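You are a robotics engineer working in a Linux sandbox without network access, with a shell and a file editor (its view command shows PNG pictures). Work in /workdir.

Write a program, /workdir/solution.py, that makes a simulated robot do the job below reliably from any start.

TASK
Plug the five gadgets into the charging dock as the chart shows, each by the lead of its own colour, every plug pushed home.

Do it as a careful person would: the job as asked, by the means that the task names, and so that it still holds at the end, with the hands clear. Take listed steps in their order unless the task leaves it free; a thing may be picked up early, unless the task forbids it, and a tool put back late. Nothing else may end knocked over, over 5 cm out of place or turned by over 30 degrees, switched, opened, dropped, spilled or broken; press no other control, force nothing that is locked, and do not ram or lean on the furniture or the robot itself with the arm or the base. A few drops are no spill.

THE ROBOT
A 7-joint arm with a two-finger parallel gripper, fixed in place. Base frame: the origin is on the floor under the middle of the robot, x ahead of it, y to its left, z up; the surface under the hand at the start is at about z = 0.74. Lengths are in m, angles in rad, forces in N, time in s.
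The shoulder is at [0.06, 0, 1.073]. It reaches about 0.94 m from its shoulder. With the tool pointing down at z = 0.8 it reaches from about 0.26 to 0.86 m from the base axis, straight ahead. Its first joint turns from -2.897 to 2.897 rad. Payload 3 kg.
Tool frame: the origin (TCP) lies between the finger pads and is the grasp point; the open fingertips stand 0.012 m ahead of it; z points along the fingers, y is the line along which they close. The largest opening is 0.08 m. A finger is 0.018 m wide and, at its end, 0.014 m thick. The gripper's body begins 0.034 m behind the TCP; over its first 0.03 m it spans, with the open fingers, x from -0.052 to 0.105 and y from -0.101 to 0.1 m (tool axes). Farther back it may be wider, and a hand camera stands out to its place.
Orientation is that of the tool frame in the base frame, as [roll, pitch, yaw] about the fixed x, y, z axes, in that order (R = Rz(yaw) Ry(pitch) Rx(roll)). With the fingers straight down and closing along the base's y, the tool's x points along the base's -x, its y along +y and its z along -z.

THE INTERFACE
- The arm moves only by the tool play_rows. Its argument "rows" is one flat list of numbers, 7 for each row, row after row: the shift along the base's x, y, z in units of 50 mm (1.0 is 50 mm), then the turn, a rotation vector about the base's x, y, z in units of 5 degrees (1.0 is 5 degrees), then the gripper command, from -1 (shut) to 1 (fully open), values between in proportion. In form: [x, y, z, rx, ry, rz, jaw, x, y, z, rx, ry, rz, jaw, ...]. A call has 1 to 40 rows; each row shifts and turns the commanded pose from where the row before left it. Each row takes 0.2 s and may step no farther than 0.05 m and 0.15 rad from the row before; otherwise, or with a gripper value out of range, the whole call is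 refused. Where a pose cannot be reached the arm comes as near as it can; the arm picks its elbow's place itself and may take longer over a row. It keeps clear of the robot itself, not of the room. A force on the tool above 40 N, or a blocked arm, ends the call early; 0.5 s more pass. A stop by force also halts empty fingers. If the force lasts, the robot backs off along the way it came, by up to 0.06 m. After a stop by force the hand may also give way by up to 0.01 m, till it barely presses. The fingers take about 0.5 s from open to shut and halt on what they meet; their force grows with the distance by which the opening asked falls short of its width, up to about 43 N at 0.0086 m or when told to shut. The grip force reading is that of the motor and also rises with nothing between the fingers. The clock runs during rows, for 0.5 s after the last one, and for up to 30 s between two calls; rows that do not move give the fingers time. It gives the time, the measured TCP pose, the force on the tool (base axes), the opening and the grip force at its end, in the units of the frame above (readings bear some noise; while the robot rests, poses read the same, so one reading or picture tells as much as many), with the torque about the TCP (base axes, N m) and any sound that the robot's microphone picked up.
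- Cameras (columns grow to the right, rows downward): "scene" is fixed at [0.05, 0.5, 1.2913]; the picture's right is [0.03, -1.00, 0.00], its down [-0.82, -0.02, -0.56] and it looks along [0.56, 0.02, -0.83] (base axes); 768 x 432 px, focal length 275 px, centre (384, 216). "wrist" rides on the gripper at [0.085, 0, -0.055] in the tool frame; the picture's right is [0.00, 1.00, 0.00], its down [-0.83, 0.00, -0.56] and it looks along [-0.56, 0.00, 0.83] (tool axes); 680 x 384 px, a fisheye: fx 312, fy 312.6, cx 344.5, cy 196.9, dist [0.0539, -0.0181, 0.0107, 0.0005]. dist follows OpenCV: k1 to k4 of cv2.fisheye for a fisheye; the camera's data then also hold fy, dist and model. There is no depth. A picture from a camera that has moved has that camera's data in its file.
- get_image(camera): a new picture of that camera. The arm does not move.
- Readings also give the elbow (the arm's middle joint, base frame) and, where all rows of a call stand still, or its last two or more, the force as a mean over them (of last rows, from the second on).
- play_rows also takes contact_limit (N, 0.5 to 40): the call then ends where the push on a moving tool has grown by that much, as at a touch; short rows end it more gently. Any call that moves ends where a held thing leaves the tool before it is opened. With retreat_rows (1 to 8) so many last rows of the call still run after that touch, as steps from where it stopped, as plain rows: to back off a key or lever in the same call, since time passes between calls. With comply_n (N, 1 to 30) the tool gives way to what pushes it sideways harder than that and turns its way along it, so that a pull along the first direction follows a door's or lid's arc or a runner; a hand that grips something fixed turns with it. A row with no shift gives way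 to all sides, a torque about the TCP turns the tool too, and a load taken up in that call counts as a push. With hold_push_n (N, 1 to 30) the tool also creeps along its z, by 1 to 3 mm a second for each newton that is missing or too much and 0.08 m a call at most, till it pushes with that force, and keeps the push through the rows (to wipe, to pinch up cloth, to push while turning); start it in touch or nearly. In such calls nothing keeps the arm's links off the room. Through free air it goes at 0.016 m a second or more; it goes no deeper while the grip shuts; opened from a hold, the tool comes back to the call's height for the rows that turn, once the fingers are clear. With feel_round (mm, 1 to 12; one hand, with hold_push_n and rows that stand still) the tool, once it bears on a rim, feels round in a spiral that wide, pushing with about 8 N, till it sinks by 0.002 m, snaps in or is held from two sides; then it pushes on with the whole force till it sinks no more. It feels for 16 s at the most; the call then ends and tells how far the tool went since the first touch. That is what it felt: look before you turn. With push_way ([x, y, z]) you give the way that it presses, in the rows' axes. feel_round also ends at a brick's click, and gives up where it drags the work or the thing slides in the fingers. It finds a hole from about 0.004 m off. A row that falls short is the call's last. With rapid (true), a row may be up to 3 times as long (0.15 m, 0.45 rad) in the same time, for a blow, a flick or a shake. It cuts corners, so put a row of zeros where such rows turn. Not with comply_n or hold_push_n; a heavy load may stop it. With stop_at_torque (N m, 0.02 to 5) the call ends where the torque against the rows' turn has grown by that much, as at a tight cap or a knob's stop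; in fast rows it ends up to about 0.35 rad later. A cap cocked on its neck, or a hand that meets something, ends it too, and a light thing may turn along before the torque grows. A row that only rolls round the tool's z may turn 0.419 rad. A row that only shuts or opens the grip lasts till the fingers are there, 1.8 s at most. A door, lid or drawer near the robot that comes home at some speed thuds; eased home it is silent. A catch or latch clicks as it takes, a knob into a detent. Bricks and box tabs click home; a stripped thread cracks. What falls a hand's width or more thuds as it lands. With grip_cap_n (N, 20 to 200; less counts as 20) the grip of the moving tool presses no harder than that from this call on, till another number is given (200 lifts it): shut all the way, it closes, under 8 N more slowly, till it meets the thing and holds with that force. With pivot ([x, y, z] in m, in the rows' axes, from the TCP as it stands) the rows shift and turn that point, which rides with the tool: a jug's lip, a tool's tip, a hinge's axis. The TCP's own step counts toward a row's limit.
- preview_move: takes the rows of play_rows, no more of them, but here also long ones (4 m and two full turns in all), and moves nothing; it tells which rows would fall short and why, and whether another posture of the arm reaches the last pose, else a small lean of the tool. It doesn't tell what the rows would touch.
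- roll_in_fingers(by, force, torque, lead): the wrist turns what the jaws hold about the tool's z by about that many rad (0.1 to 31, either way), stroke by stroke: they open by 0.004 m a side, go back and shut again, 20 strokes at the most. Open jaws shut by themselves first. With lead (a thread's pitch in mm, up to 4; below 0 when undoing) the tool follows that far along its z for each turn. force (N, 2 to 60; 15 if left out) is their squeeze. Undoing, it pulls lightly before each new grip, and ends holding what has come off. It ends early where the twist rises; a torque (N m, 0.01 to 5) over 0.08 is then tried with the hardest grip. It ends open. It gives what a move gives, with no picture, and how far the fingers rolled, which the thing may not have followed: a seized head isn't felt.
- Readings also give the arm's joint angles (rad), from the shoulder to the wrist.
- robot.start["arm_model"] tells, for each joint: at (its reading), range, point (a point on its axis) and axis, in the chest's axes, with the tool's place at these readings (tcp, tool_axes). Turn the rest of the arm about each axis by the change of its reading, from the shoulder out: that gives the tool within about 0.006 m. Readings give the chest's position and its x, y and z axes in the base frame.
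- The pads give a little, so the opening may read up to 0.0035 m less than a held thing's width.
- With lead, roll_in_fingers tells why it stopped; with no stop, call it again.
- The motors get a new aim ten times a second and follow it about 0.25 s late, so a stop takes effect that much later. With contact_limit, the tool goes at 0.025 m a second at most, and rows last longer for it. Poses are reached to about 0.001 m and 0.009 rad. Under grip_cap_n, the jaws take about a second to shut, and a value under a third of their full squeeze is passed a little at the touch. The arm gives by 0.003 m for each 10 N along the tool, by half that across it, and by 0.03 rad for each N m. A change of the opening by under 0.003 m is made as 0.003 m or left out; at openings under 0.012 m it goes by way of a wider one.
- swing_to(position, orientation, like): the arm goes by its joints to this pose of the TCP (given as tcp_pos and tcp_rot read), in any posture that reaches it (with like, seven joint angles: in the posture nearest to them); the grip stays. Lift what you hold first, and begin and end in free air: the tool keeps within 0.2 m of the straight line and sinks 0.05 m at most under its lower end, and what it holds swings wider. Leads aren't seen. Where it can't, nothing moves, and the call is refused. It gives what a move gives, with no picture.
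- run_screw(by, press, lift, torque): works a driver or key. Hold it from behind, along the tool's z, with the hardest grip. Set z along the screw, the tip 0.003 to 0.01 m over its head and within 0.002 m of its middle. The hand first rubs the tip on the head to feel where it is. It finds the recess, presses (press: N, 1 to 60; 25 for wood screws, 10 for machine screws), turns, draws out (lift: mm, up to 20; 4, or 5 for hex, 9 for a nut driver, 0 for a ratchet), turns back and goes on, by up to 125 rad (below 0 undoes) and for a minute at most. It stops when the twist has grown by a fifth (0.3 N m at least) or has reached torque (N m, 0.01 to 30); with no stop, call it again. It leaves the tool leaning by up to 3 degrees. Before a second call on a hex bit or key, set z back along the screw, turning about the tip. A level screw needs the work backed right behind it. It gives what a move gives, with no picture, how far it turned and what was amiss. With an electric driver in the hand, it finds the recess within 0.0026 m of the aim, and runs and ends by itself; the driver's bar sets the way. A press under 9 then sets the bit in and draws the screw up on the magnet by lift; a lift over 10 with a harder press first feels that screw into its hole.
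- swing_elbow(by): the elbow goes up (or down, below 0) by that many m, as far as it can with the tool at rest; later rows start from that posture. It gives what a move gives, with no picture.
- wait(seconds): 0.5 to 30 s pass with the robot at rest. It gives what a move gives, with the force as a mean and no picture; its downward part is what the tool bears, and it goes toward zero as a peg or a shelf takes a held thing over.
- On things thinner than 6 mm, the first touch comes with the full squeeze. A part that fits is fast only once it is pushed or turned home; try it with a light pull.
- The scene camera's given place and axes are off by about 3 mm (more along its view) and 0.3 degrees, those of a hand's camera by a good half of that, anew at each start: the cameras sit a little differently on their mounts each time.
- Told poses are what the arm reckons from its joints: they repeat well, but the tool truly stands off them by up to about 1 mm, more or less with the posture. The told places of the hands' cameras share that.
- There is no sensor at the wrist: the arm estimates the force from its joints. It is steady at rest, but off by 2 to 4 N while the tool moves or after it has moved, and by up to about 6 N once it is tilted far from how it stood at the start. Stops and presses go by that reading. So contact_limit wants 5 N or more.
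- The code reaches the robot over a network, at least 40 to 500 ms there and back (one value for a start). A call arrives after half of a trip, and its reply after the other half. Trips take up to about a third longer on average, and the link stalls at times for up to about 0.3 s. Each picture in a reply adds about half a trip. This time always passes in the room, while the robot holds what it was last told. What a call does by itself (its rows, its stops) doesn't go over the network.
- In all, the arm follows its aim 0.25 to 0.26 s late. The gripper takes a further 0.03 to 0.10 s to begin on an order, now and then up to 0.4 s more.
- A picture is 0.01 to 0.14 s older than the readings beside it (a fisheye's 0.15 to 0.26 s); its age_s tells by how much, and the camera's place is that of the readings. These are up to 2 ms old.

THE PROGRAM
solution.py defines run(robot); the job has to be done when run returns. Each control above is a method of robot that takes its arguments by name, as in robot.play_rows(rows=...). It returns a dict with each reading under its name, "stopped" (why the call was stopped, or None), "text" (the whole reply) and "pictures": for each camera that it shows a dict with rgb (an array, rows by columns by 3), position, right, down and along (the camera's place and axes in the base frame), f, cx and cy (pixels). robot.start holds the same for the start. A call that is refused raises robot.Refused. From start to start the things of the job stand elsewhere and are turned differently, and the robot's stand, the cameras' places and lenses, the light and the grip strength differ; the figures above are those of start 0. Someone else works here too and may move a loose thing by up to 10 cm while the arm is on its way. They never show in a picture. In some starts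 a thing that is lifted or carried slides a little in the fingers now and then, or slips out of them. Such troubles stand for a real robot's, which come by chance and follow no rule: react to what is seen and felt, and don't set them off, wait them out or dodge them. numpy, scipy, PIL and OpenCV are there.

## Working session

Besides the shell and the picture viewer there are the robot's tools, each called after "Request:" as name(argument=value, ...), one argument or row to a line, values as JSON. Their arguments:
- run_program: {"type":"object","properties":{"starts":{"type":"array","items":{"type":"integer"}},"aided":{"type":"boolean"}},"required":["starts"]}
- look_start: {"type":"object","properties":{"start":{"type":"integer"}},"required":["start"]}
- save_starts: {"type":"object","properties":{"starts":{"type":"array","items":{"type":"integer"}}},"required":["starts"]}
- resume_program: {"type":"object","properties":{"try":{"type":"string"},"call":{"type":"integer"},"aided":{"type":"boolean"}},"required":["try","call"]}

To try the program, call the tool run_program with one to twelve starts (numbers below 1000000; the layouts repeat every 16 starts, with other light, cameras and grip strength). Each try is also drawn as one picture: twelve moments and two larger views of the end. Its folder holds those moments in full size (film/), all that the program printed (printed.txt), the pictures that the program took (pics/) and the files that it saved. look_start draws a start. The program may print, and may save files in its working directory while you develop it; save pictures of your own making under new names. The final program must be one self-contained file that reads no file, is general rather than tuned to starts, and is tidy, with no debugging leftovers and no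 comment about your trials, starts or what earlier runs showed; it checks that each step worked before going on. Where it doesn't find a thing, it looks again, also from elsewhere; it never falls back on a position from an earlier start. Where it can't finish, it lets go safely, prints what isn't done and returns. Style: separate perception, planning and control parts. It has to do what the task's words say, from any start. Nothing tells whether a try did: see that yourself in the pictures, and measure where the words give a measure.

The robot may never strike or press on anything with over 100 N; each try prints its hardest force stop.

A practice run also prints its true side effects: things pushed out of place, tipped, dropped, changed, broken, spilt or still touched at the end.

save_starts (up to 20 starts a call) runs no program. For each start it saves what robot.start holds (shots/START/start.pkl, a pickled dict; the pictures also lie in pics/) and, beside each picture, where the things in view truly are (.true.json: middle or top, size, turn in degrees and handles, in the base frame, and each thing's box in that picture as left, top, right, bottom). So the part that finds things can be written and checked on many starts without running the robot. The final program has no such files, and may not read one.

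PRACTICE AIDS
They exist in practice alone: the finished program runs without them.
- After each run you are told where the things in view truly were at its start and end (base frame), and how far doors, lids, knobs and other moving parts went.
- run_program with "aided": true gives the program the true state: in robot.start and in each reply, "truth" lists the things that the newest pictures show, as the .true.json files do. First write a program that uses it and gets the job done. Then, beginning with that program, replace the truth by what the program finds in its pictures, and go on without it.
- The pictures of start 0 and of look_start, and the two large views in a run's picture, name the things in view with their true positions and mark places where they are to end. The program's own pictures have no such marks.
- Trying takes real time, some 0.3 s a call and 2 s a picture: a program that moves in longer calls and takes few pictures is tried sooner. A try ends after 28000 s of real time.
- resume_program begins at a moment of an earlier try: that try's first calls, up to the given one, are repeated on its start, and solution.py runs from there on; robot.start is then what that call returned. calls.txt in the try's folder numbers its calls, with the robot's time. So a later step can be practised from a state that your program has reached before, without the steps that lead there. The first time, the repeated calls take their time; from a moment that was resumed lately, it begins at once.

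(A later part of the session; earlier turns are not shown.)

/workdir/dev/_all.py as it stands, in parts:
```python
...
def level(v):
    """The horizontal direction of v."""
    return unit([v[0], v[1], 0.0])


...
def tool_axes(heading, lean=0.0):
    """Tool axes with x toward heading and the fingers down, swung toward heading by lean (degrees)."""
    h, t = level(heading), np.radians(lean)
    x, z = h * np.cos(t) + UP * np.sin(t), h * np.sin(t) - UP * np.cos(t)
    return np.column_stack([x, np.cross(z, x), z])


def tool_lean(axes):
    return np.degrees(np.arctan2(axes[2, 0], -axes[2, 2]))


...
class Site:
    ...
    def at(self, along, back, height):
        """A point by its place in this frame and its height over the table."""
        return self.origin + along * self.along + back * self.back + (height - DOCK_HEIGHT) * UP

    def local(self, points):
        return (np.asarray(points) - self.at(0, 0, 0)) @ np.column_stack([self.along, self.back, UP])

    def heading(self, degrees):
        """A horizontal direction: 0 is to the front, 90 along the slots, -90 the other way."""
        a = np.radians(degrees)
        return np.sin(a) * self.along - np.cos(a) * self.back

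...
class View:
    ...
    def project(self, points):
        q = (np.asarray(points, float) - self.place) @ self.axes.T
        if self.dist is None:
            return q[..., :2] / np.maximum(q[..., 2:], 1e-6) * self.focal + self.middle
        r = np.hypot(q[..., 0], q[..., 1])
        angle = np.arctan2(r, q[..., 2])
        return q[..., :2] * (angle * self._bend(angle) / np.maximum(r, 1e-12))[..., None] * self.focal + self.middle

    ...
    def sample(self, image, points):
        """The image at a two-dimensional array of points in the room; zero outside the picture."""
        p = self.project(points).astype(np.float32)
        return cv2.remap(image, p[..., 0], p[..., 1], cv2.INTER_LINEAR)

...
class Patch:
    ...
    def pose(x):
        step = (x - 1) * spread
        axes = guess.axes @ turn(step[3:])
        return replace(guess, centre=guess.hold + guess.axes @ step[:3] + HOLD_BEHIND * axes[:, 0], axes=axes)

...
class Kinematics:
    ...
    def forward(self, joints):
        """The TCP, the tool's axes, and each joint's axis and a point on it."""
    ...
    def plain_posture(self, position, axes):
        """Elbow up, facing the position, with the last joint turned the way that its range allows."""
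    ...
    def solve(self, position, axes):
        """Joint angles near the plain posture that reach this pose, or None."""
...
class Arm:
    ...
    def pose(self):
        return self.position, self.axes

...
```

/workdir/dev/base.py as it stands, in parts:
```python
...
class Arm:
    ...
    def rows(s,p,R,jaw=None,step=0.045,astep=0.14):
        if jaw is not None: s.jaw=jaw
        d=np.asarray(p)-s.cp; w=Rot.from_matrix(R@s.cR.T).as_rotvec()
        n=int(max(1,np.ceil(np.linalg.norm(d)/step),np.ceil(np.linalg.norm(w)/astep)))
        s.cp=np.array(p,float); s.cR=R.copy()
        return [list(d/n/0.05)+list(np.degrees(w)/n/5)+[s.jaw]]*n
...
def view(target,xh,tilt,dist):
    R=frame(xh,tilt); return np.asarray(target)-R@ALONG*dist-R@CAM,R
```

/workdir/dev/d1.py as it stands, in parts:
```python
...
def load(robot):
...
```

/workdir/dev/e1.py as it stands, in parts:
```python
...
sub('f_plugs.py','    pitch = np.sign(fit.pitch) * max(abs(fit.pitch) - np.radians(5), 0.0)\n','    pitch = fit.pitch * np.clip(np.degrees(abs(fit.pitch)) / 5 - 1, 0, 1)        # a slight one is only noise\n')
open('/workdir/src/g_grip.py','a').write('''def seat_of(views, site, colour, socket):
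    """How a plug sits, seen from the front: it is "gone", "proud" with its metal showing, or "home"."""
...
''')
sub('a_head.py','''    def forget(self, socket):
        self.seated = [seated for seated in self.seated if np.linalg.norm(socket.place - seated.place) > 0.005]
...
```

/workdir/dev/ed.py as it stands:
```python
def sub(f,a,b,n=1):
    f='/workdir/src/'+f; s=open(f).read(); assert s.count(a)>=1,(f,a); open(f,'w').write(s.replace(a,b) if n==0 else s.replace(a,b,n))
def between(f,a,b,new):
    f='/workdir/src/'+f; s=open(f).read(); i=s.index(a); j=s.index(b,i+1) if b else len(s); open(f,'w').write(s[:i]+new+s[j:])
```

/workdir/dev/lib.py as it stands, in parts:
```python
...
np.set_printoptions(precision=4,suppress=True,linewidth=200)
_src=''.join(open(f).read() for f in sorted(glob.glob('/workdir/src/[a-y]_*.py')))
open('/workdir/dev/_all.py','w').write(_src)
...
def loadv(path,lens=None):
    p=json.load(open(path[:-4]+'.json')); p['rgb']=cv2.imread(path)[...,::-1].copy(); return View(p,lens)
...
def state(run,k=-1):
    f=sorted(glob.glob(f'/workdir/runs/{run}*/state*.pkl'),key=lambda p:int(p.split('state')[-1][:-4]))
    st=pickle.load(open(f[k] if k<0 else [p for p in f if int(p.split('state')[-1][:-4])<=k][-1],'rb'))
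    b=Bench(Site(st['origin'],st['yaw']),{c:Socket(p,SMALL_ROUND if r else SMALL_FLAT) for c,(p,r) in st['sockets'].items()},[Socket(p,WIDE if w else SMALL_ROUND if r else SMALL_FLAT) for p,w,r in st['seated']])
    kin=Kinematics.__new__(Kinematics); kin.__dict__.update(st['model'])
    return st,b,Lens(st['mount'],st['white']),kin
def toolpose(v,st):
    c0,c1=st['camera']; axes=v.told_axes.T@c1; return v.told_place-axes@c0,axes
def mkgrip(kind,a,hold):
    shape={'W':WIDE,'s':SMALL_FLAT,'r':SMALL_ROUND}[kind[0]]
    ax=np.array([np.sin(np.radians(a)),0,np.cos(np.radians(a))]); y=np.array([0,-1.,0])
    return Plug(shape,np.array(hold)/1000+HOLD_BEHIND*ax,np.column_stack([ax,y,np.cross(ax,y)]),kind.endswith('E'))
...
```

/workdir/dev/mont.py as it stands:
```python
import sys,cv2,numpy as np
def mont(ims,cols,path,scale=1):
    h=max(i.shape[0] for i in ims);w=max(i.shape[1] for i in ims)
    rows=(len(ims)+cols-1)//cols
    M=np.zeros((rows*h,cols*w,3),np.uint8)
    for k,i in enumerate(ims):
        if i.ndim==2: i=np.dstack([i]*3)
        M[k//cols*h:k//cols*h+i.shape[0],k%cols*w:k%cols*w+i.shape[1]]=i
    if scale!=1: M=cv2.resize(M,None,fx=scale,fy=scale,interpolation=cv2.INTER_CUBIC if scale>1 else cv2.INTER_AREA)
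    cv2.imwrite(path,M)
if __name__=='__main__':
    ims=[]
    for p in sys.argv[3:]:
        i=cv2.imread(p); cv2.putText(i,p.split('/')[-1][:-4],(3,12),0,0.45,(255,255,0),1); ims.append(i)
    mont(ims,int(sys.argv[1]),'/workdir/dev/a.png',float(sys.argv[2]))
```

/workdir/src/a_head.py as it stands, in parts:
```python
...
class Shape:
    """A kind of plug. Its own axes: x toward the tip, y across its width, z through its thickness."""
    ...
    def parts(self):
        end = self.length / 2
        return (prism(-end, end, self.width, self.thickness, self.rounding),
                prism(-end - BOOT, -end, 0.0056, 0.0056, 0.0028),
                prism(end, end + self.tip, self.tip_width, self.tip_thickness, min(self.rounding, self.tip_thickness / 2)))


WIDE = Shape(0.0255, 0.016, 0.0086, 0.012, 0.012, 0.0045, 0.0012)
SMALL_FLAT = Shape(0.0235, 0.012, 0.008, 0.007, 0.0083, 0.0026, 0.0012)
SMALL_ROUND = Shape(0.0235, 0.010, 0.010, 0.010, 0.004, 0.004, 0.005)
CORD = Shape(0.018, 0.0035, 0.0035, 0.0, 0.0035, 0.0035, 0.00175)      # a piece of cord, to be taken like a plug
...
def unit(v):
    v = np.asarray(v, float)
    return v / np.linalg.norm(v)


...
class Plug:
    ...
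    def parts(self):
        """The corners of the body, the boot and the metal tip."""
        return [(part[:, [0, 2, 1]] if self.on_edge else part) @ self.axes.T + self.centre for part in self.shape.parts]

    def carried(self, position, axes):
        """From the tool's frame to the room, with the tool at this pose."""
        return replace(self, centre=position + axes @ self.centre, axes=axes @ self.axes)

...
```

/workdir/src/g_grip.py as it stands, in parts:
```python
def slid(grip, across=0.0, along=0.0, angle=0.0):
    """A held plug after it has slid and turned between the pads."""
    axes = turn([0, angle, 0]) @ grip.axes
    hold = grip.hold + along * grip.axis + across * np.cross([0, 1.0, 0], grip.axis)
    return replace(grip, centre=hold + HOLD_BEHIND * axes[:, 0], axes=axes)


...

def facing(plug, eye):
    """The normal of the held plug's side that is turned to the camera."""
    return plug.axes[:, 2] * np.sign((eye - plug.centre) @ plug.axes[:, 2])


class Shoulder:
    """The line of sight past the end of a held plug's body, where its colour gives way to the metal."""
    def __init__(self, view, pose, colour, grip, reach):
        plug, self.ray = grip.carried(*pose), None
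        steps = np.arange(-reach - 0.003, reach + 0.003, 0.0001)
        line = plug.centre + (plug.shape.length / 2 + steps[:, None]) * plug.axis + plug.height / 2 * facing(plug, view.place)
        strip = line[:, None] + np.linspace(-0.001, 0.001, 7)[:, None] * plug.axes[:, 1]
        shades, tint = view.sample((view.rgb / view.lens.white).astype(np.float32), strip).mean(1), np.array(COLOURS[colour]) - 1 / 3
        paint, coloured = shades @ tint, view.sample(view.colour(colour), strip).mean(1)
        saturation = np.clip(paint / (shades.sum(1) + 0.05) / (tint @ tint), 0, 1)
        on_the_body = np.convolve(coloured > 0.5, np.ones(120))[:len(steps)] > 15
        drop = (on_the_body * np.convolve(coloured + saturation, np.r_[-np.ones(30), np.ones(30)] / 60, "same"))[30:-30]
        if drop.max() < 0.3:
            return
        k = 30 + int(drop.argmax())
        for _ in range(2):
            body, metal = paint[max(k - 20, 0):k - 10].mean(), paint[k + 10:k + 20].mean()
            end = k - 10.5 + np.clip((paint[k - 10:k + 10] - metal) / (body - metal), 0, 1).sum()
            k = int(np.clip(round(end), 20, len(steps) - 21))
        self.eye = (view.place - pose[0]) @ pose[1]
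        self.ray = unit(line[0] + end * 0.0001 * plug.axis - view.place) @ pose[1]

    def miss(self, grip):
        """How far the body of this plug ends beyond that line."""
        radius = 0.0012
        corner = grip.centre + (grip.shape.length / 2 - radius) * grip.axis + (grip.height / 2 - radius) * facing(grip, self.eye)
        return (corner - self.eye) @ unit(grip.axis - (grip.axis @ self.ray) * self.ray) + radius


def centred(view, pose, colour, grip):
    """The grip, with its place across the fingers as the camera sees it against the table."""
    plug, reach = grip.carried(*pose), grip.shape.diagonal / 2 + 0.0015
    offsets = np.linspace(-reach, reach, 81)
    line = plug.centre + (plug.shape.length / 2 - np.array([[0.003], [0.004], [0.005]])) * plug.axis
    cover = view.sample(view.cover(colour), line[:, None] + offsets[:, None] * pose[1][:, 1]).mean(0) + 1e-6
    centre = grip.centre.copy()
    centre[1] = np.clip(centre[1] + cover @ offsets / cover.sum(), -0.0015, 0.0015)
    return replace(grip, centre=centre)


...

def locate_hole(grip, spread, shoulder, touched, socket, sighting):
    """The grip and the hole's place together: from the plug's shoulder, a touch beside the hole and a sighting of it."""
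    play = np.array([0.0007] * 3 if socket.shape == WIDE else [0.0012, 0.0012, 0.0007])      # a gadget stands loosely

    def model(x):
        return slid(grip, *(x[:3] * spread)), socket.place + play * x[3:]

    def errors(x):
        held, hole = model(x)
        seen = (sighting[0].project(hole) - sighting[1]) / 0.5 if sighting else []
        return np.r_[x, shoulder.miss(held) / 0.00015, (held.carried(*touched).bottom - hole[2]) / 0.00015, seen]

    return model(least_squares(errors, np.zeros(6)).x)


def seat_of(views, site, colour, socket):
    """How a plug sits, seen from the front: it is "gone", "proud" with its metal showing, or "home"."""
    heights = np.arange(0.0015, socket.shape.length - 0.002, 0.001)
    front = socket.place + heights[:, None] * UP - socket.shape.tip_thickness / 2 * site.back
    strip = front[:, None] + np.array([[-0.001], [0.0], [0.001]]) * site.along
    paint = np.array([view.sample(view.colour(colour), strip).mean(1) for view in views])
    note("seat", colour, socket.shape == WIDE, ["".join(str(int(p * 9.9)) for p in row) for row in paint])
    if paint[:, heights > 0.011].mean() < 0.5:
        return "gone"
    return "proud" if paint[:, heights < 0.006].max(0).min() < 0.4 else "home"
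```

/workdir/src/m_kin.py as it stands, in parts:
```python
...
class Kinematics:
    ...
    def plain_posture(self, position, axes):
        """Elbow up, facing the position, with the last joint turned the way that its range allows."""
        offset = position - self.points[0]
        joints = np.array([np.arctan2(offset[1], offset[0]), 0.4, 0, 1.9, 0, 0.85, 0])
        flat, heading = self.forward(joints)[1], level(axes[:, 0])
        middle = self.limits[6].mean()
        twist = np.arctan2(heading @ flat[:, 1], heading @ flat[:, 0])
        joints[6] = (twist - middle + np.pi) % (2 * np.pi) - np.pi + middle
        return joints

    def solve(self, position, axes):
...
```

```bash
cd /workdir/dev; cat > st6.py <<'EOF'
import re,glob,sys
out={}
for pat in sys.argv[1:]:
 for d in sorted(glob.glob('/workdir/runs/%s*'%pat)):
    L=open(d+'/log.txt').read().split('\n'); kind=None; pr=[]; tilt='?'; col=''; touch=[]
    for i,l in enumerate(L):
        if m:=re.search(r'next (\w+)',l): col=m[1]
        if ' hover ' in l: tilt=(re.search(r'tilt (\d+)',L[i-1]) or '??')[1]; pr=[]
        if m:=re.search(r'\] grip (\w+) .*hole',l): kind=m[1]
        if m:=re.search(r' tap \[.*?\] \[(.*?)\] (\S+)mm (\S+)',l): pr.append('(%s)%.1f/%.0f'%(','.join('%.1f'%float(x) for x in m[1].split()),float(m[2]),float(m[3].replace('mm','e-3'))))
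        if (' home ' in l or 'SETBACK' in l) and pr:
            if len(pr)>1: out.setdefault(kind[0],[]).append('%s%s %s t%s '%(d[-2:],col[0],kind,tilt)+' '.join(pr[:9])+('' if ' home ' in l else ' FAIL'))
            pr=[]
for k,v in out.items(): print('\n'.join(v))
EOF
python3 st6.py 044 | cut -c1-190; cat ../src/d_gadgets.py; sed -n 1,60p ../src/c_dock.py
```

```text
18b W t9 (0.3,0.1)0.3/6 (-0.1,-0.9)0.5/11 (-0.2,0.1)0.5/11 (-0.2,0.9)0.3/5 (-0.1,1.5)0.3/6 (0.2,-0.9)0.5/11 (0.6,0.8)0.4/11 (-0.6,-0.0)0.6/12 (-0.3,-1.7)0.9/12 FAIL
19b W t1 (0.4,0.2)0.7/9 (-0.4,-1.0)0.8/11 (0.2,0.0)4.3/5
19r W t0 (-0.4,-0.2)0.6/10 (0.1,0.3)3.6/6
19p W t2 (-0.0,0.2)0.8/9 (0.0,-1.9)-0.3/5 (-0.7,-0.2)0.3/6 (0.4,-0.4)0.6/11 (0.7,0.9)4.9/3
23b W t33 (0.2,-1.5)-0.7/8 (-0.1,-0.1)-1.1/7 (0.0,1.4)-0.5/6 (0.6,0.2)-0.2/6 (-0.6,-1.3)0.3/6 (0.1,2.5)0.3/6 (0.1,-2.1)1.4/10 (-0.7,0.8)2.0/8 (0.3,-0.2)2.6/7 FAIL
26g W t6 (-0.2,-0.6)0.5/12 (-0.1,0.3)0.3/6 (0.3,0.9)0.5/13 (0.1,-0.2)0.6/12 (0.1,-1.4)1.1/13 (0.0,1.4)0.5/13 (-1.2,0.2)0.5/13 (1.1,-0.5)0.8/14 (-0.9,1.3)0.5/16 FAIL
26b W t1 (-0.4,0.4)0.1/6 (-0.2,-0.7)0.4/14 (0.6,0.1)0.3/8 (0.1,1.8)0.9/12 (0.3,-1.4)0.2/6 (-0.1,0.8)4.5/3
29b W t7 (0.5,-0.0)0.7/9 (-0.2,-0.1)0.6/11 (-0.2,1.0)0.8/12 (-0.2,-1.1)1.0/10 (0.4,0.8)1.6/9 (0.7,-1.1)1.7/9 (-0.6,0.4)2.4/10 FAIL
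29b W t3 (-0.3,-0.2)0.5/11 (-0.1,1.6)4.6/2
29y W t1 (-0.5,-0.4)0.9/10 (0.5,-0.1)1.3/13 (-0.5,0.3)1.6/10 (0.5,0.9)1.8/12 (-0.3,-0.8)2.2/11 (-0.0,1.6)2.2/11 (1.7,-1.3)2.2/9 (-0.4,-1.4)2.7/9
29b W t45 (0.2,-1.2)-0.4/5 (-0.3,0.2)-0.2/7 (0.7,-0.1)-0.1/7 (0.6,1.1)0.1/7 (-0.5,1.3)0.2/6 (0.1,-0.3)0.3/6 (-0.8,-1.1)0.1/5 (0.0,1.1)1.3/9 (-0.7,0.0)2.1/10 FAIL
31g W t1 (0.1,-0.1)0.7/10 (-0.5,0.9)3.8/4
31g W t4 (0.1,-0.4)0.1/6 (-0.3,0.2)0.2/4 (-0.6,1.7)3.9/4
31b W t0 (-0.3,-1.4)0.2/5 (0.1,0.9)5.3/7
31y W t5 (-0.5,0.3)0.2/6 (0.6,-0.1)0.6/12 (-0.5,-0.7)0.8/12 (0.5,0.3)0.6/11 (0.2,1.4)0.5/11 (0.3,-0.8)1.1/12 (-0.6,0.8)0.7/12 (0.0,-1.4)1.0/10 (-0.2,0.1)1.0/11 FAIL
19b s t10 (0.4,-0.6)0.9/8 (-0.2,0.5)1.0/8 (0.0,-1.1)0.0/4 (0.0,0.7)0.2/4 (0.1,1.9)0.6/10 (-0.6,-0.8)0.6/12 (0.7,-2.4)0.4/11 (0.6,0.2)0.5/11 (-0.8,-1.5)0.8/11 FAIL
19y s t0 (0.3,-1.0)0.2/6 (0.2,0.1)1.0/9 (0.2,1.2)1.0/9 (-0.9,-0.3)0.6/8 (-0.3,-2.0)0.4/4 (-0.4,1.5)0.1/5 (-0.3,-0.4)0.1/6 (0.6,-0.2)1.1/9
19p s t19 (-0.3,-0.3)0.2/4 (-0.1,0.5)0.2/4 (-0.1,-1.6)0.6/8 (-0.2,1.0)0.2/4 (0.5,0.0)0.2/4 (0.1,2.1)0.1/5 (0.3,-1.5)1.1/9
19b s t2 (-0.4,-0.2)0.3/6 (0.3,-0.2)0.4/5 (0.4,1.4)0.4/6 (0.3,-1.6)0.3/7 (-1.0,0.9)0.4/6 (-0.1,0.8)1.1/10
23g s t4 (-0.3,-0.6)1.1/8 (0.2,0.6)1.3/6
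23b sE t2 (-0.1,-0.2)1.1/9 (-0.3,1.1)0.8/10 (-0.4,-1.6)-0.2/7 (0.1,0.4)1.8/10
23y sE t6 (0.3,-0.4)0.7/10 (1.0,0.8)0.6/12 (-0.1,0.8)0.5/12 (0.0,-0.4)1.4/9
23b s t2 (0.4,0.2)1.0/7 (0.2,-0.9)0.8/8 (-0.3,0.9)-0.2/3 (-0.4,-1.0)1.3/7
26b sE t1 (-0.7,-0.7)0.2/7 (-0.2,0.8)1.4/10
29p sE t2 (-0.8,-0.6)0.1/5 (-0.0,0.5)1.1/9 (-0.1,-0.6)-0.2/5 (0.1,1.0)1.5/9
29g s t2 (-0.6,0.0)0.9/10 (0.8,-0.6)1.4/9
31g s t9 (0.1,-0.5)0.2/5 (0.4,1.1)0.2/4 (-0.3,-0.2)0.1/5 (-0.5,-1.9)2.3/7 FAIL
31p sE t7 (-0.8,0.5)0.8/9 (0.1,-0.5)1.0/9 (-0.2,1.6)0.6/12 (-0.3,-2.3)1.6/9
def find_socket(views, site, colour):
    """The socket in the top of the gadget of this colour, or None."""
    step, back = 0.001, 0.078
    best = (0.0, None)
    for height in np.arange(0.06, 0.15, 0.0015):
        grid = sheet(site.at(0, back, height), site.along, site.back, 0.2, 0.016, step)
        scores = []
        for view in views:
            paint, light = view.sample(view.colour(colour), grid), view.sample(view.light, grid)
            rim_paint, rim_light = ((135 * cv2.blur(a, (15, 9)) - 55 * cv2.blur(a, (11, 5))) / 80 for a in (paint, light))
            scores.append(rim_paint ** 2 * np.clip(1 - cv2.blur(light, (5, 3)) / (rim_light + 0.01), 0, 1))
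        score = np.sqrt(np.clip(scores, 0, None)).mean(0)
        score[:7], score[-7:] = 0, 0
        if score.max() > best[0]:
            best = (score.max(), grid[np.unravel_index(score.argmax(), score.shape)])
    if best[0] < 0.3:
        return None
    found = []
    for shape in (SMALL_FLAT, SMALL_ROUND):
        seen = [(view, *hole) for view in views if (hole := find_hole(view, best[1], site, shape.hole, 0.003))]
        if len(seen) >= 2:
            place, miss = meeting_point([s[0] for s in seen], [s[1] for s in seen])
            if miss < 0.0015:
                found.append((sum(s[2] for s in seen), Socket(place, shape)))
    return max(found, key=lambda f: f[0])[1] if found else None


DOCK_MATCH = 0.57


def dock_template(step):
    """The dock from above (white top, dark slots, grey digits, dark surround) and where that holds."""
    grid = sheet(np.zeros(2), np.array([1.0, 0]), np.array([0, 1.0]), 0.108, 0.108, step)
    x, y = grid[..., 0], grid[..., 1]
    left, right, front, back = DOCK_TOP
    look = ((x > left) & (x < right) & (y > front) & (y < back)).astype(np.float32)
    for k in range(-2, 3):
        look[(abs(x - k * SLOT_PITCH) < 0.0066) & (abs(y) < 0.0028)] = 0
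        look[(abs(x - k * SLOT_PITCH) < 0.005) & (abs(y - DIGIT_ROW) < 0.009)] = 0.4
    mask = (x > left - 0.009) & (x < right + 0.009) & (y > front - 0.009) & (y < back + 0.009)
    return ((look - look[mask].mean()) * mask).astype(np.float32), mask.astype(np.float32)


def find_dock(view, around, reach):
    """The best match for the dock within reach of a point: a rough Site and the match's score."""
    step = 0.002
    centre = np.array([around[0], around[1], TABLE_Z + DOCK_HEIGHT])
    grid = sheet(centre, np.array([1.0, 0, 0]), np.array([0, 1.0, 0]), reach + 0.108, reach + 0.108, step)
    whiteness = np.log(view.sample(view.rgb, grid).min(2).astype(np.float32) + 15)
    look, mask = dock_template(step)
    half = look.shape[0] // 2

    def match(degrees):
        warp = cv2.getRotationMatrix2D((half, half), degrees, 1)
        t, m = (cv2.warpAffine(a, warp, a.shape) for a in (look, mask))
        total, squares = (cv2.matchTemplate(a, m, cv2.TM_CCORR) for a in (whiteness, whiteness ** 2))
        spread = np.maximum(squares - total ** 2 / m.sum(), 0) + 0.01 * m.sum()
        score = cv2.matchTemplate(whiteness, t, cv2.TM_CCORR) / np.sqrt(spread * (t * t).sum())
        _, best, _, (i, j) = cv2.minMaxLoc(score)
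        return best, degrees, i, j

    rough = max(match(a) for a in range(-180, 180, 3))[1]
    score, degrees, i, j = max(match(rough + a) for a in np.arange(-2, 2.1, 0.5))
    return Site(grid[j + half, i + half].copy(), np.radians(degrees)), score


def find_hole(view, guess, site, size, reach):
    """A dark hole of this size in a level top near guess: its middle's pixel and a score. None if unclear."""
    step, border = 0.00025, 0.0025
    half = np.array(size) / 2 + border
    grid = sheet(guess, site.along, site.back, half[0] + reach, half[1] + reach, step)
    if not view.shows(grid[[0, 0, -1, -1], [0, -1, 0, -1]]).all():
        return None
    offsets = sheet(np.zeros(2), np.array([1.0, 0]), np.array([0, 1.0]), half[0], half[1], step)
    look = np.clip((np.abs(offsets) - np.array(size) / 2).max(2) / 0.001 + 0.5, 0, 1).astype(np.float32)
    score = cv2.matchTemplate(view.sample(view.light, grid), look, cv2.TM_CCOEFF_NORMED)
    _, best, _, (i, j) = cv2.minMaxLoc(score)
    if best < 0.6 or not (0 < i < score.shape[1] - 1 and 0 < j < score.shape[0] - 1):
        return None
    weight = np.clip(score - 0.9 * best, 0, None)
    rows, columns = np.indices(score.shape)
    i, j = (columns * weight).sum() / weight.sum(), (rows * weight).sum() / weight.sum()
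    shift = (i - (score.shape[1] - 1) / 2) * site.along - (j - (score.shape[0] - 1) / 2) * site.back
    return view.project(guess + shift * step), best


def white_of(views, site):
```

```bash
cd /workdir/dev; grep -h -B1 SHORT ../runs/04[34]*/log.txt | sed -E 's/ +/ /g' | cut -c1-330 | head -60; for r in ../runs/044*; do ls $r | head -30 | tr '\n' ' '; break; done
```

```text
[38 t69 p10] grip W a=43.7 yaw=0.1 hold[-6.8 0.3 9. ] tip[16.6 0.4 33.4] m0.00
[39 t74 p10] SHORT ["out of reach, approached as far as the arm can: row 12 (row 12: the arm would meet the robot's body; short by 0.005 m and 0.105 rad)"] [2.293, 0.684, -0.974, 2.452, 0.33, 0.686, 2.073]
--
[41 t74 p12] truth hold~ [ 0.9 0.2 16.6] site [ 4.7 -153.8 34. ] tilt 15 yaw -59.00 lean -28.82 foot [0.751, 0.797]
[42 t76 p12] SHORT ["out of reach, approached as far as the arm can: row 2 (row 2: the arm would meet the robot's body; short by 0.004 m and 0.0 rad)"] [2.295, 0.679, -0.979, 2.454, 0.328, 0.689, 2.073]
--
[1215 t1935 p180] regrip 0.0mm
[1227 t1955 p182] SHORT ['out of reach, approached as far as the arm can: row 6 (row 6: the arm is stretched; short by 0.016 m and 0.087 rad)'] [1.084, 1.15, 0.293, 0.459, -0.01, 1.74, 0.944]
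--
[1246 t1982 p188] seat yellow False ['99999999999999999999', '99999999999999999998', '99999999999999999999']
[1261 t2003 p192] SHORT ['out of reach, approached as far as the arm can: row 3 (row 3: the arm is stretched; short by 0.009 m and 0.017 rad)'] [0.977, 1.105, 0.068, 0.503, 0.086, 1.841, 0.452]
--
[1265 t2018 p193] SETBACK the fingers did not get round the seated plug
[1277 t2034 p197] SHORT ['out of reach, approached as far as the arm can: row 6 (row 6: the arm is stretched; short by 0.016 m and 0.087 rad)'] [1.091, 1.117, 0.237, 0.511, 0.049, 1.716, 0.937]
--
[45 t85 p10] stroked [ 3.2 -3.8 13.5]
[46 t87 p10] SHORT ["out of reach, approached as far as the arm can: row 1 (row 1: the arm would meet the robot's body; short by 0.007 m and 0.0 rad)"] [2.292, 0.641, -0.916, 2.566, -0.115, 0.396, 2.068]
[47 t88 p10] SHORT ["out of reach, approached as far as the arm can: row 1 (row 1: the arm would meet the robot's body; short by 0.014 m and 0.017 rad)"] [2.292, 0.641, -0.916, 2.566, -0.115, 0.396, 2.068]
[49 t90 p10] SHORT ["out of reach, approached as far as the arm can: row 1 (row 1: the arm would meet the robot's body; short by 0.008 m and 0.0 rad)"] [2.295, 0.632, -0.922, 2.569, -0.117, 0.394, 2.063]
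--
[865 t1468 p131] grip s a=43.7 yaw=0.2 hold[-6.4 0.2 9.7] tip[12.7 0.3 29.8] m0.00
[866 t1472 p131] SHORT ["out of reach, approached as far as the arm can: row 13 (row 13: the arm would meet the robot's body; short by 0.001 m and 0.052 rad)"] [2.217, 0.585, -0.726, 2.382, -0.731, 0.234, 2.056]
--
[894 t1514 p138] grip s a=39.8 yaw=0.2 hold[-7.2 0.3 9.1] tip[10.5 0.4 30.4] m0.00
[896 t1520 p138] SHORT ["out of reach, approached as far as the arm can: row 5 (row 5: the arm would meet the robot's body; short by 0.003 m and 0.0 rad)"] [2.187, 0.62, -0.649, 2.313, -0.469, 0.389, 2.073]
--
[903 t1528 p138] stroked [ 3.4 -2.7 14.4]
[905 t1530 p138] SHORT ["out of reach, approached as far as the arm can: row 1 (row 1: the arm would meet the robot's body; short by 0.003 m and 0.07 rad)"] [2.201, 0.604, -0.66, 2.318, -0.475, 0.401, 2.08]
cal.pkl calls.txt film film.png log.txt pics printed.txt solution.py state105.pkl state162.pkl state189.pkl state21.pkl state305.pkl state367.pkl state394.pkl state448.pkl state506.pkl state528.pkl state582.pkl state620.pkl state664.pkl state725.pkl state752.pkl state78.pkl state805.pkl state832.pkl state843.pkl state853.pkl state863.pkl state873.pkl 
```

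```bash
cd /workdir/dev; cat > t36.py <<'EOF'
from lib import *
st,b,lens,kin=state('044_start26')
print(kin.limits.T, kin.points)
for q in ([2.293, 0.684, -0.974, 2.452, 0.33, 0.686, 2.073],[2.292, 0.641, -0.916, 2.566, -0.115, 0.396, 2.068],[2.217, 0.585, -0.726, 2.382, -0.731, 0.234, 2.056],[2.187, 0.62, -0.649, 2.313, -0.469, 0.389, 2.073],[1.084, 1.15, 0.293, 0.459, -0.01, 1.74, 0.944]):
    p,a,ax,pts=kin.forward(np.array(q)); s=kin.solve(p,a); x=level(a[:,0])
    print(b.site.local(p),'hd',round(np.degrees(np.arctan2(x@b.site.along,-x@b.site.back))),'lean',round(tool_lean(a)),'elbow',pts[3],'\n  plain',kin.plain_posture(p,a),'\n  solve',s)
for d in(-0.2,-0.1,0,0.1):
  for hd in(-75,-60,-45,-30,0,30,60,90,120):
    print(d,hd,[None if (s:=kin.solve(b.site.at(d,-0.15,0.03),tool_axes(b.site.heading(hd),l))) is None else (round(s[0],2),round(s[2],2),round(s[6],2)) for l in(46,-53)])
EOF
python3 t36.py | sed 's/np.float64//g'
```

```text
[[-2.8623 -1.7279 -2.8623  0.7    -2.8623 -0.576  -3.6477]
 [ 2.8623  1.7279  2.8623  3.0369  2.8623  3.1241  2.0769]] [[ 0.0601 -0.0001  1.0729]
 [ 0.0601 -0.0001  1.0729]
 [ 0.0226 -0.1204  1.3627]
 [ 0.0429 -0.0475  1.3956]
 [ 0.1442  0.302   1.2476]
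 [ 0.1442  0.302   1.2476]
 [ 0.1689  0.3864  1.1406]]
[-0.0019 -0.1517  0.0485] hd -105 lean -29 elbow [-0.0444  0.2219  1.2885] 
  plain [1.0676 0.4    0.     1.9    0.     0.85   2.1096] 
  solve [ 2.3367  0.7294 -1.0054  2.4467  0.4086  0.7042  2.0169]
[-0.0096 -0.1541  0.0369] hd -76 lean -34 elbow [-0.0421  0.2153  1.2961] 
  plain [1.0872 0.4    0.     1.9    0.     0.85   1.62  ] 
  solve [ 2.3249  0.667  -0.9318  2.5671 -0.0361  0.3935  2.0112]
[-0.1824 -0.1356  0.0449] hd -30 lean -31 elbow [-0.0322  0.2133  1.3023] 
  plain [1.4079 0.4    0.     1.9    0.     0.85   1.1513] 
  solve [ 2.254   0.6015 -0.7552  2.3897 -0.6677  0.2178  2.0107]
[-0.1857 -0.1358  0.0331] hd -45 lean -31 elbow [-0.0362  0.2223  1.2919] 
  plain [1.4132 0.4    0.     1.9    0.     0.85   1.4164] 
  solve [ 2.2445  0.6449 -0.6949  2.32   -0.3791  0.3724  2.0099]
[-0.2144  0.1329  0.2486] hd -29 lean 18 elbow [0.1891 0.2945 1.1299] 
  plain [1.234  0.4    0.     1.9    0.     0.85   0.9463] 
  solve None
-0.2 -75 [((0.7), (0.59), (0.56)), ((2.67), (-1.02), (2.02))]
-0.2 -60 [((0.86), (0.4), (0.6)), ((2.7), (-0.96), (2.02))]
-0.2 -45 [((0.97), (0.29), (0.58)), ((2.74), (-0.96), (2.02))]
-0.2 -30 [((1.06), (0.2), (0.53)), ((2.79), (-1.01), (2.01))]
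-0.2 0 [((1.23), (0.09), (0.34)), None]
-0.2 30 [((1.41), (0.02), (0.08)), None]
-0.2 60 [((1.58), (-0.05), (-0.2)), None]
-0.2 90 [((1.75), (-0.13), (-0.44)), ((0.39), (0.89), (-2.9))]
-0.2 120 [((1.93), (-0.28), (-0.58)), ((0.82), (0.4), (-2.61))]
-0.1 -75 [((0.64), (0.43), (0.46)), ((2.65), (-0.99), (2.02))]
-0.1 -60 [((0.75), (0.3), (0.48)), ((2.69), (-0.98), (2.02))]
-0.1 -45 [((0.84), (0.22), (0.46)), ((2.74), (-1.01), (2.02))]
-0.1 -30 [((0.93), (0.15), (0.41)), ((2.79), (-1.04), (2.02))]
-0.1 0 [((1.11), (0.07), (0.22)), None]
-0.1 30 [((1.29), (-0.0), (-0.01)), None]
-0.1 60 [((1.47), (-0.07), (-0.25)), None]
-0.1 90 [((1.65), (-0.17), (-0.42)), ((0.46), (0.57), (-2.86))]
-0.1 120 [((1.83), (-0.33), (-0.48)), ((0.71), (0.3), (-2.71))]
0 -75 [((0.51), (0.3), (0.4)), ((2.56), (-0.99), (2.02))]
0 -60 [((0.6), (0.22), (0.4)), ((2.61), (-1.0), (2.02))]
0 -45 [((0.69), (0.16), (0.36)), ((2.66), (-1.02), (2.02))]
0 -30 [((0.78), (0.11), (0.3)), ((2.69), (-1.04), (2.02))]
0 0 [((0.96), (0.03), (0.11)), None]
0 30 [((1.15), (-0.03), (-0.1)), None]
0 60 [((1.33), (-0.1), (-0.29)), ((0.11), (0.68), (-3.16))]
0 90 [((1.51), (-0.21), (-0.4)), ((0.38), (0.39), (-2.84))]
0 120 [((1.7), (-0.4), (-0.37)), ((0.57), (0.21), (-2.77))]
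0.1 -75 [((0.35), (0.22), (0.37)), ((2.4), (-1.0), (2.02))]
0.1 -60 [((0.44), (0.15), (0.34)), ((2.45), (-1.01), (2.02))]
0.1 -45 [((0.53), (0.11), (0.29)), ((2.48), (-1.02), (2.02))]
0.1 -30 [((0.62), (0.07), (0.21)), None]
0.1 0 [((0.81), (0.0), (0.01)), None]
0.1 30 [((1.0), (-0.06), (-0.19)), None]
0.1 60 [((1.17), (-0.14), (-0.33)), ((0.03), (0.5), (-3.0))]
0.1 90 [((1.35), (-0.28), (-0.37)), ((0.23), (0.28), (-2.82))]
0.1 120 [((1.55), (-0.51), (-0.24)), ((0.41), (0.15), (-2.82))]
```

```bash
cd /workdir/dev; rm -rf src_old3; cp -r ../src src_old3; cat ed.py; cat > e17.py <<'EOF'
from ed import *
S='/workdir/src/'
sub('a_head.py','SMALL_ROUND = Shape(0.0235, 0.010, 0.010, 0.010, 0.004','SMALL_ROUND = Shape(0.0235, 0.010, 0.010, 0.0103, 0.004')
sub('m_kin.py','''                return joints
            jacobian''','''                return joints if abs(joints[0]) < 2.0 else None         # farther round, the elbow meets the robot's body
            jacobian''')

# ---- grip
sub('g_grip.py','''def facing(plug, eye):''','''def swung(grip, degrees):
    """A held plug with its tip in the same place, but at a greater angle in the fingers."""
    turned = slid(grip, angle=np.radians(degrees))
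    return replace(turned, centre=turned.centre + grip.tip - turned.tip)


def edge_in(profile, k):
    """Where a profile steps from one level to another near its k-th value, to a fraction of a value."""
    for _ in range(2):
        k = int(np.clip(round(k), 20, len(profile) - 21))
        before, after = profile[k - 20:k - 10].mean(), profile[k + 10:k + 20].mean()
        k = k - 10.5 + np.clip((profile[k - 10:k + 10] - after) / (before - after), 0, 1).sum()
    return k


def facing(plug, eye):''')
between('g_grip.py','''        k = 30 + int(drop.argmax())''','''    def miss(self, grip):''','''        self.eye = (view.place - pose[0]) @ pose[1]
        self.ray = unit(line[0] + edge_in(paint, 30 + drop.argmax()) * 0.0001 * plug.axis - view.place) @ pose[1]

''')
sub('g_grip.py','''def centred(view''','''class TipEnd:
    """The line of sight past the end of a held plug's metal, seen against the table. How much of the metal shows tells the angle."""

    def __init__(self, view, pose, grip):
        plug, shape, self.ray = grip.carried(*pose), grip.shape, None
        width, height = (shape.tip_thickness, shape.tip_width) if plug.on_edge else (shape.tip_width, shape.tip_thickness)
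        line = plug.tip + np.arange(-0.003, 0.003, 0.0001)[:, None] * plug.axis + height / 2 * facing(plug, view.place)
        strip = line[:, None] + np.linspace(-0.35, 0.35, 15)[:, None] * width * plug.axes[:, 1]
        shades = view.sample((view.rgb / view.lens.white).astype(np.float32), strip).mean(1)
        metal, table = shades[:15].mean(0), shades[-15:].mean(0)
        if np.linalg.norm(metal - table) > 0.08:
            contrasts = (metal - table, table - (table @ unit(metal)) * unit(metal))
            end = np.mean([edge_in(shades @ contrast, 30) for contrast in contrasts])
            self.eye, self.ray = (view.place - pose[0]) @ pose[1], unit(line[0] + end * 0.0001 * plug.axis - view.place) @ pose[1]

    def miss(self, grip):
        """How far the metal of this plug ends beyond that line."""
        if self.ray is None:
            return 0.0
        return ((grip.parts()[2] - self.eye) @ unit(grip.axis - (grip.axis @ self.ray) * self.ray)).max()


def centred(view''')
between('g_grip.py','def locate_hole','def seat_of','''def locate_hole(grip, spread, shoulder, touches, socket, sighting):
    """The grip and the hole's place together: from the plug's shoulder, touches beside the hole and a sighting of it."""
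    play = np.array([0.0007] * 3 if socket.shape == WIDE else [0.0012, 0.0012, 0.0007])      # a gadget stands loosely

    def model(x):
        return slid(grip, *(x[:3] * spread)), socket.place + play * x[3:]

    def errors(x):
        held, hole = model(x)
        seen = (sighting[0].project(hole) - sighting[1]) / 0.5 if sighting else []
        return np.r_[x, shoulder.miss(held) / 0.00015, [(held.carried(*pose).bottom - hole[2]) / 0.0002 for pose in touches], seen]

    return model(least_squares(errors, np.zeros(6)).x)


''')
sub('g_grip.py','if paint[:, heights > 0.011].mean() < 0.5:','if paint[:, heights > 0.011].mean(1).max() < 0.5:')
EOF
python3 e17.py && cat > t37.py <<'EOF'
from lib import *
import pickle
data=pickle.load(open('held.pkl','rb')); rows=[]
for e in data:
    st,b,lens,kin=state(e['run']); v=loadv(e['path'],lens); pose=toolpose(v,st); g=mkgrip(e['kind'],e['a'],e['hold'])
    sh=Shoulder(v,pose,e['col'],g,0.011)
    if sh.ray is None or e['a']>50: continue
    g=slid(g,along=-sh.miss(g)); te=TipEnd(v,pose,g)
    def f(a):
        h=swung(g,a-e['a']); return te.miss(slid(h,along=-sh.miss(h)))*1000
    A=np.arange(0,60,0.5); rows.append((e['kind'],e['a'],e['true'],A,np.array([f(a) for a in A]),f(e['true']),te.ray is None))
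for k in ('W','s','sE','r'):
    r=[x for x in rows if x[0]==k]; m=np.array([x[5] for x in r]); print(k,'bias %.2f sd %.2f'%(np.median(m),m.std()),'none',sum(x[6] for x in r))
    for sm,sp in((0.2,5),(0.15,8)):
        est=np.array([x[3][np.argmin((x[4]/sm)**2+((x[3]-x[1])/sp)**2)] for x in r]); d=np.array([x[2] for x in r])-est
        print('  ',sm,sp,'mean %.1f sd %.1f max %.0f'%(d.mean(),d.std(),abs(d).max()))
EOF
python3 t37.py
```

```text
def sub(f,a,b,n=1):
    f='/workdir/src/'+f; s=open(f).read(); assert s.count(a)>=1,(f,a); open(f,'w').write(s.replace(a,b) if n==0 else s.replace(a,b,n))
def between(f,a,b,new):
    f='/workdir/src/'+f; s=open(f).read(); i=s.index(a); j=s.index(b,i+1) if b else len(s); open(f,'w').write(s[:i]+new+s[j:])
W bias -0.06 sd 0.16 none 0
   0.2 5 mean -0.6 sd 1.5 max 5
   0.15 8 mean -0.8 sd 1.9 max 6
s bias -0.05 sd 0.21 none 0
   0.2 5 mean 0.9 sd 5.0 max 14
   0.15 8 mean 0.5 sd 4.6 max 15
sE bias 0.03 sd 0.11 none 0
   0.2 5 mean 0.8 sd 1.9 max 5
   0.15 8 mean 0.3 sd 2.4 max 4
r bias 0.01 sd 0.16 none 0
   0.2 5 mean 1.6 sd 2.4 max 5
   0.15 8 mean 1.0 sd 2.2 max 4
```

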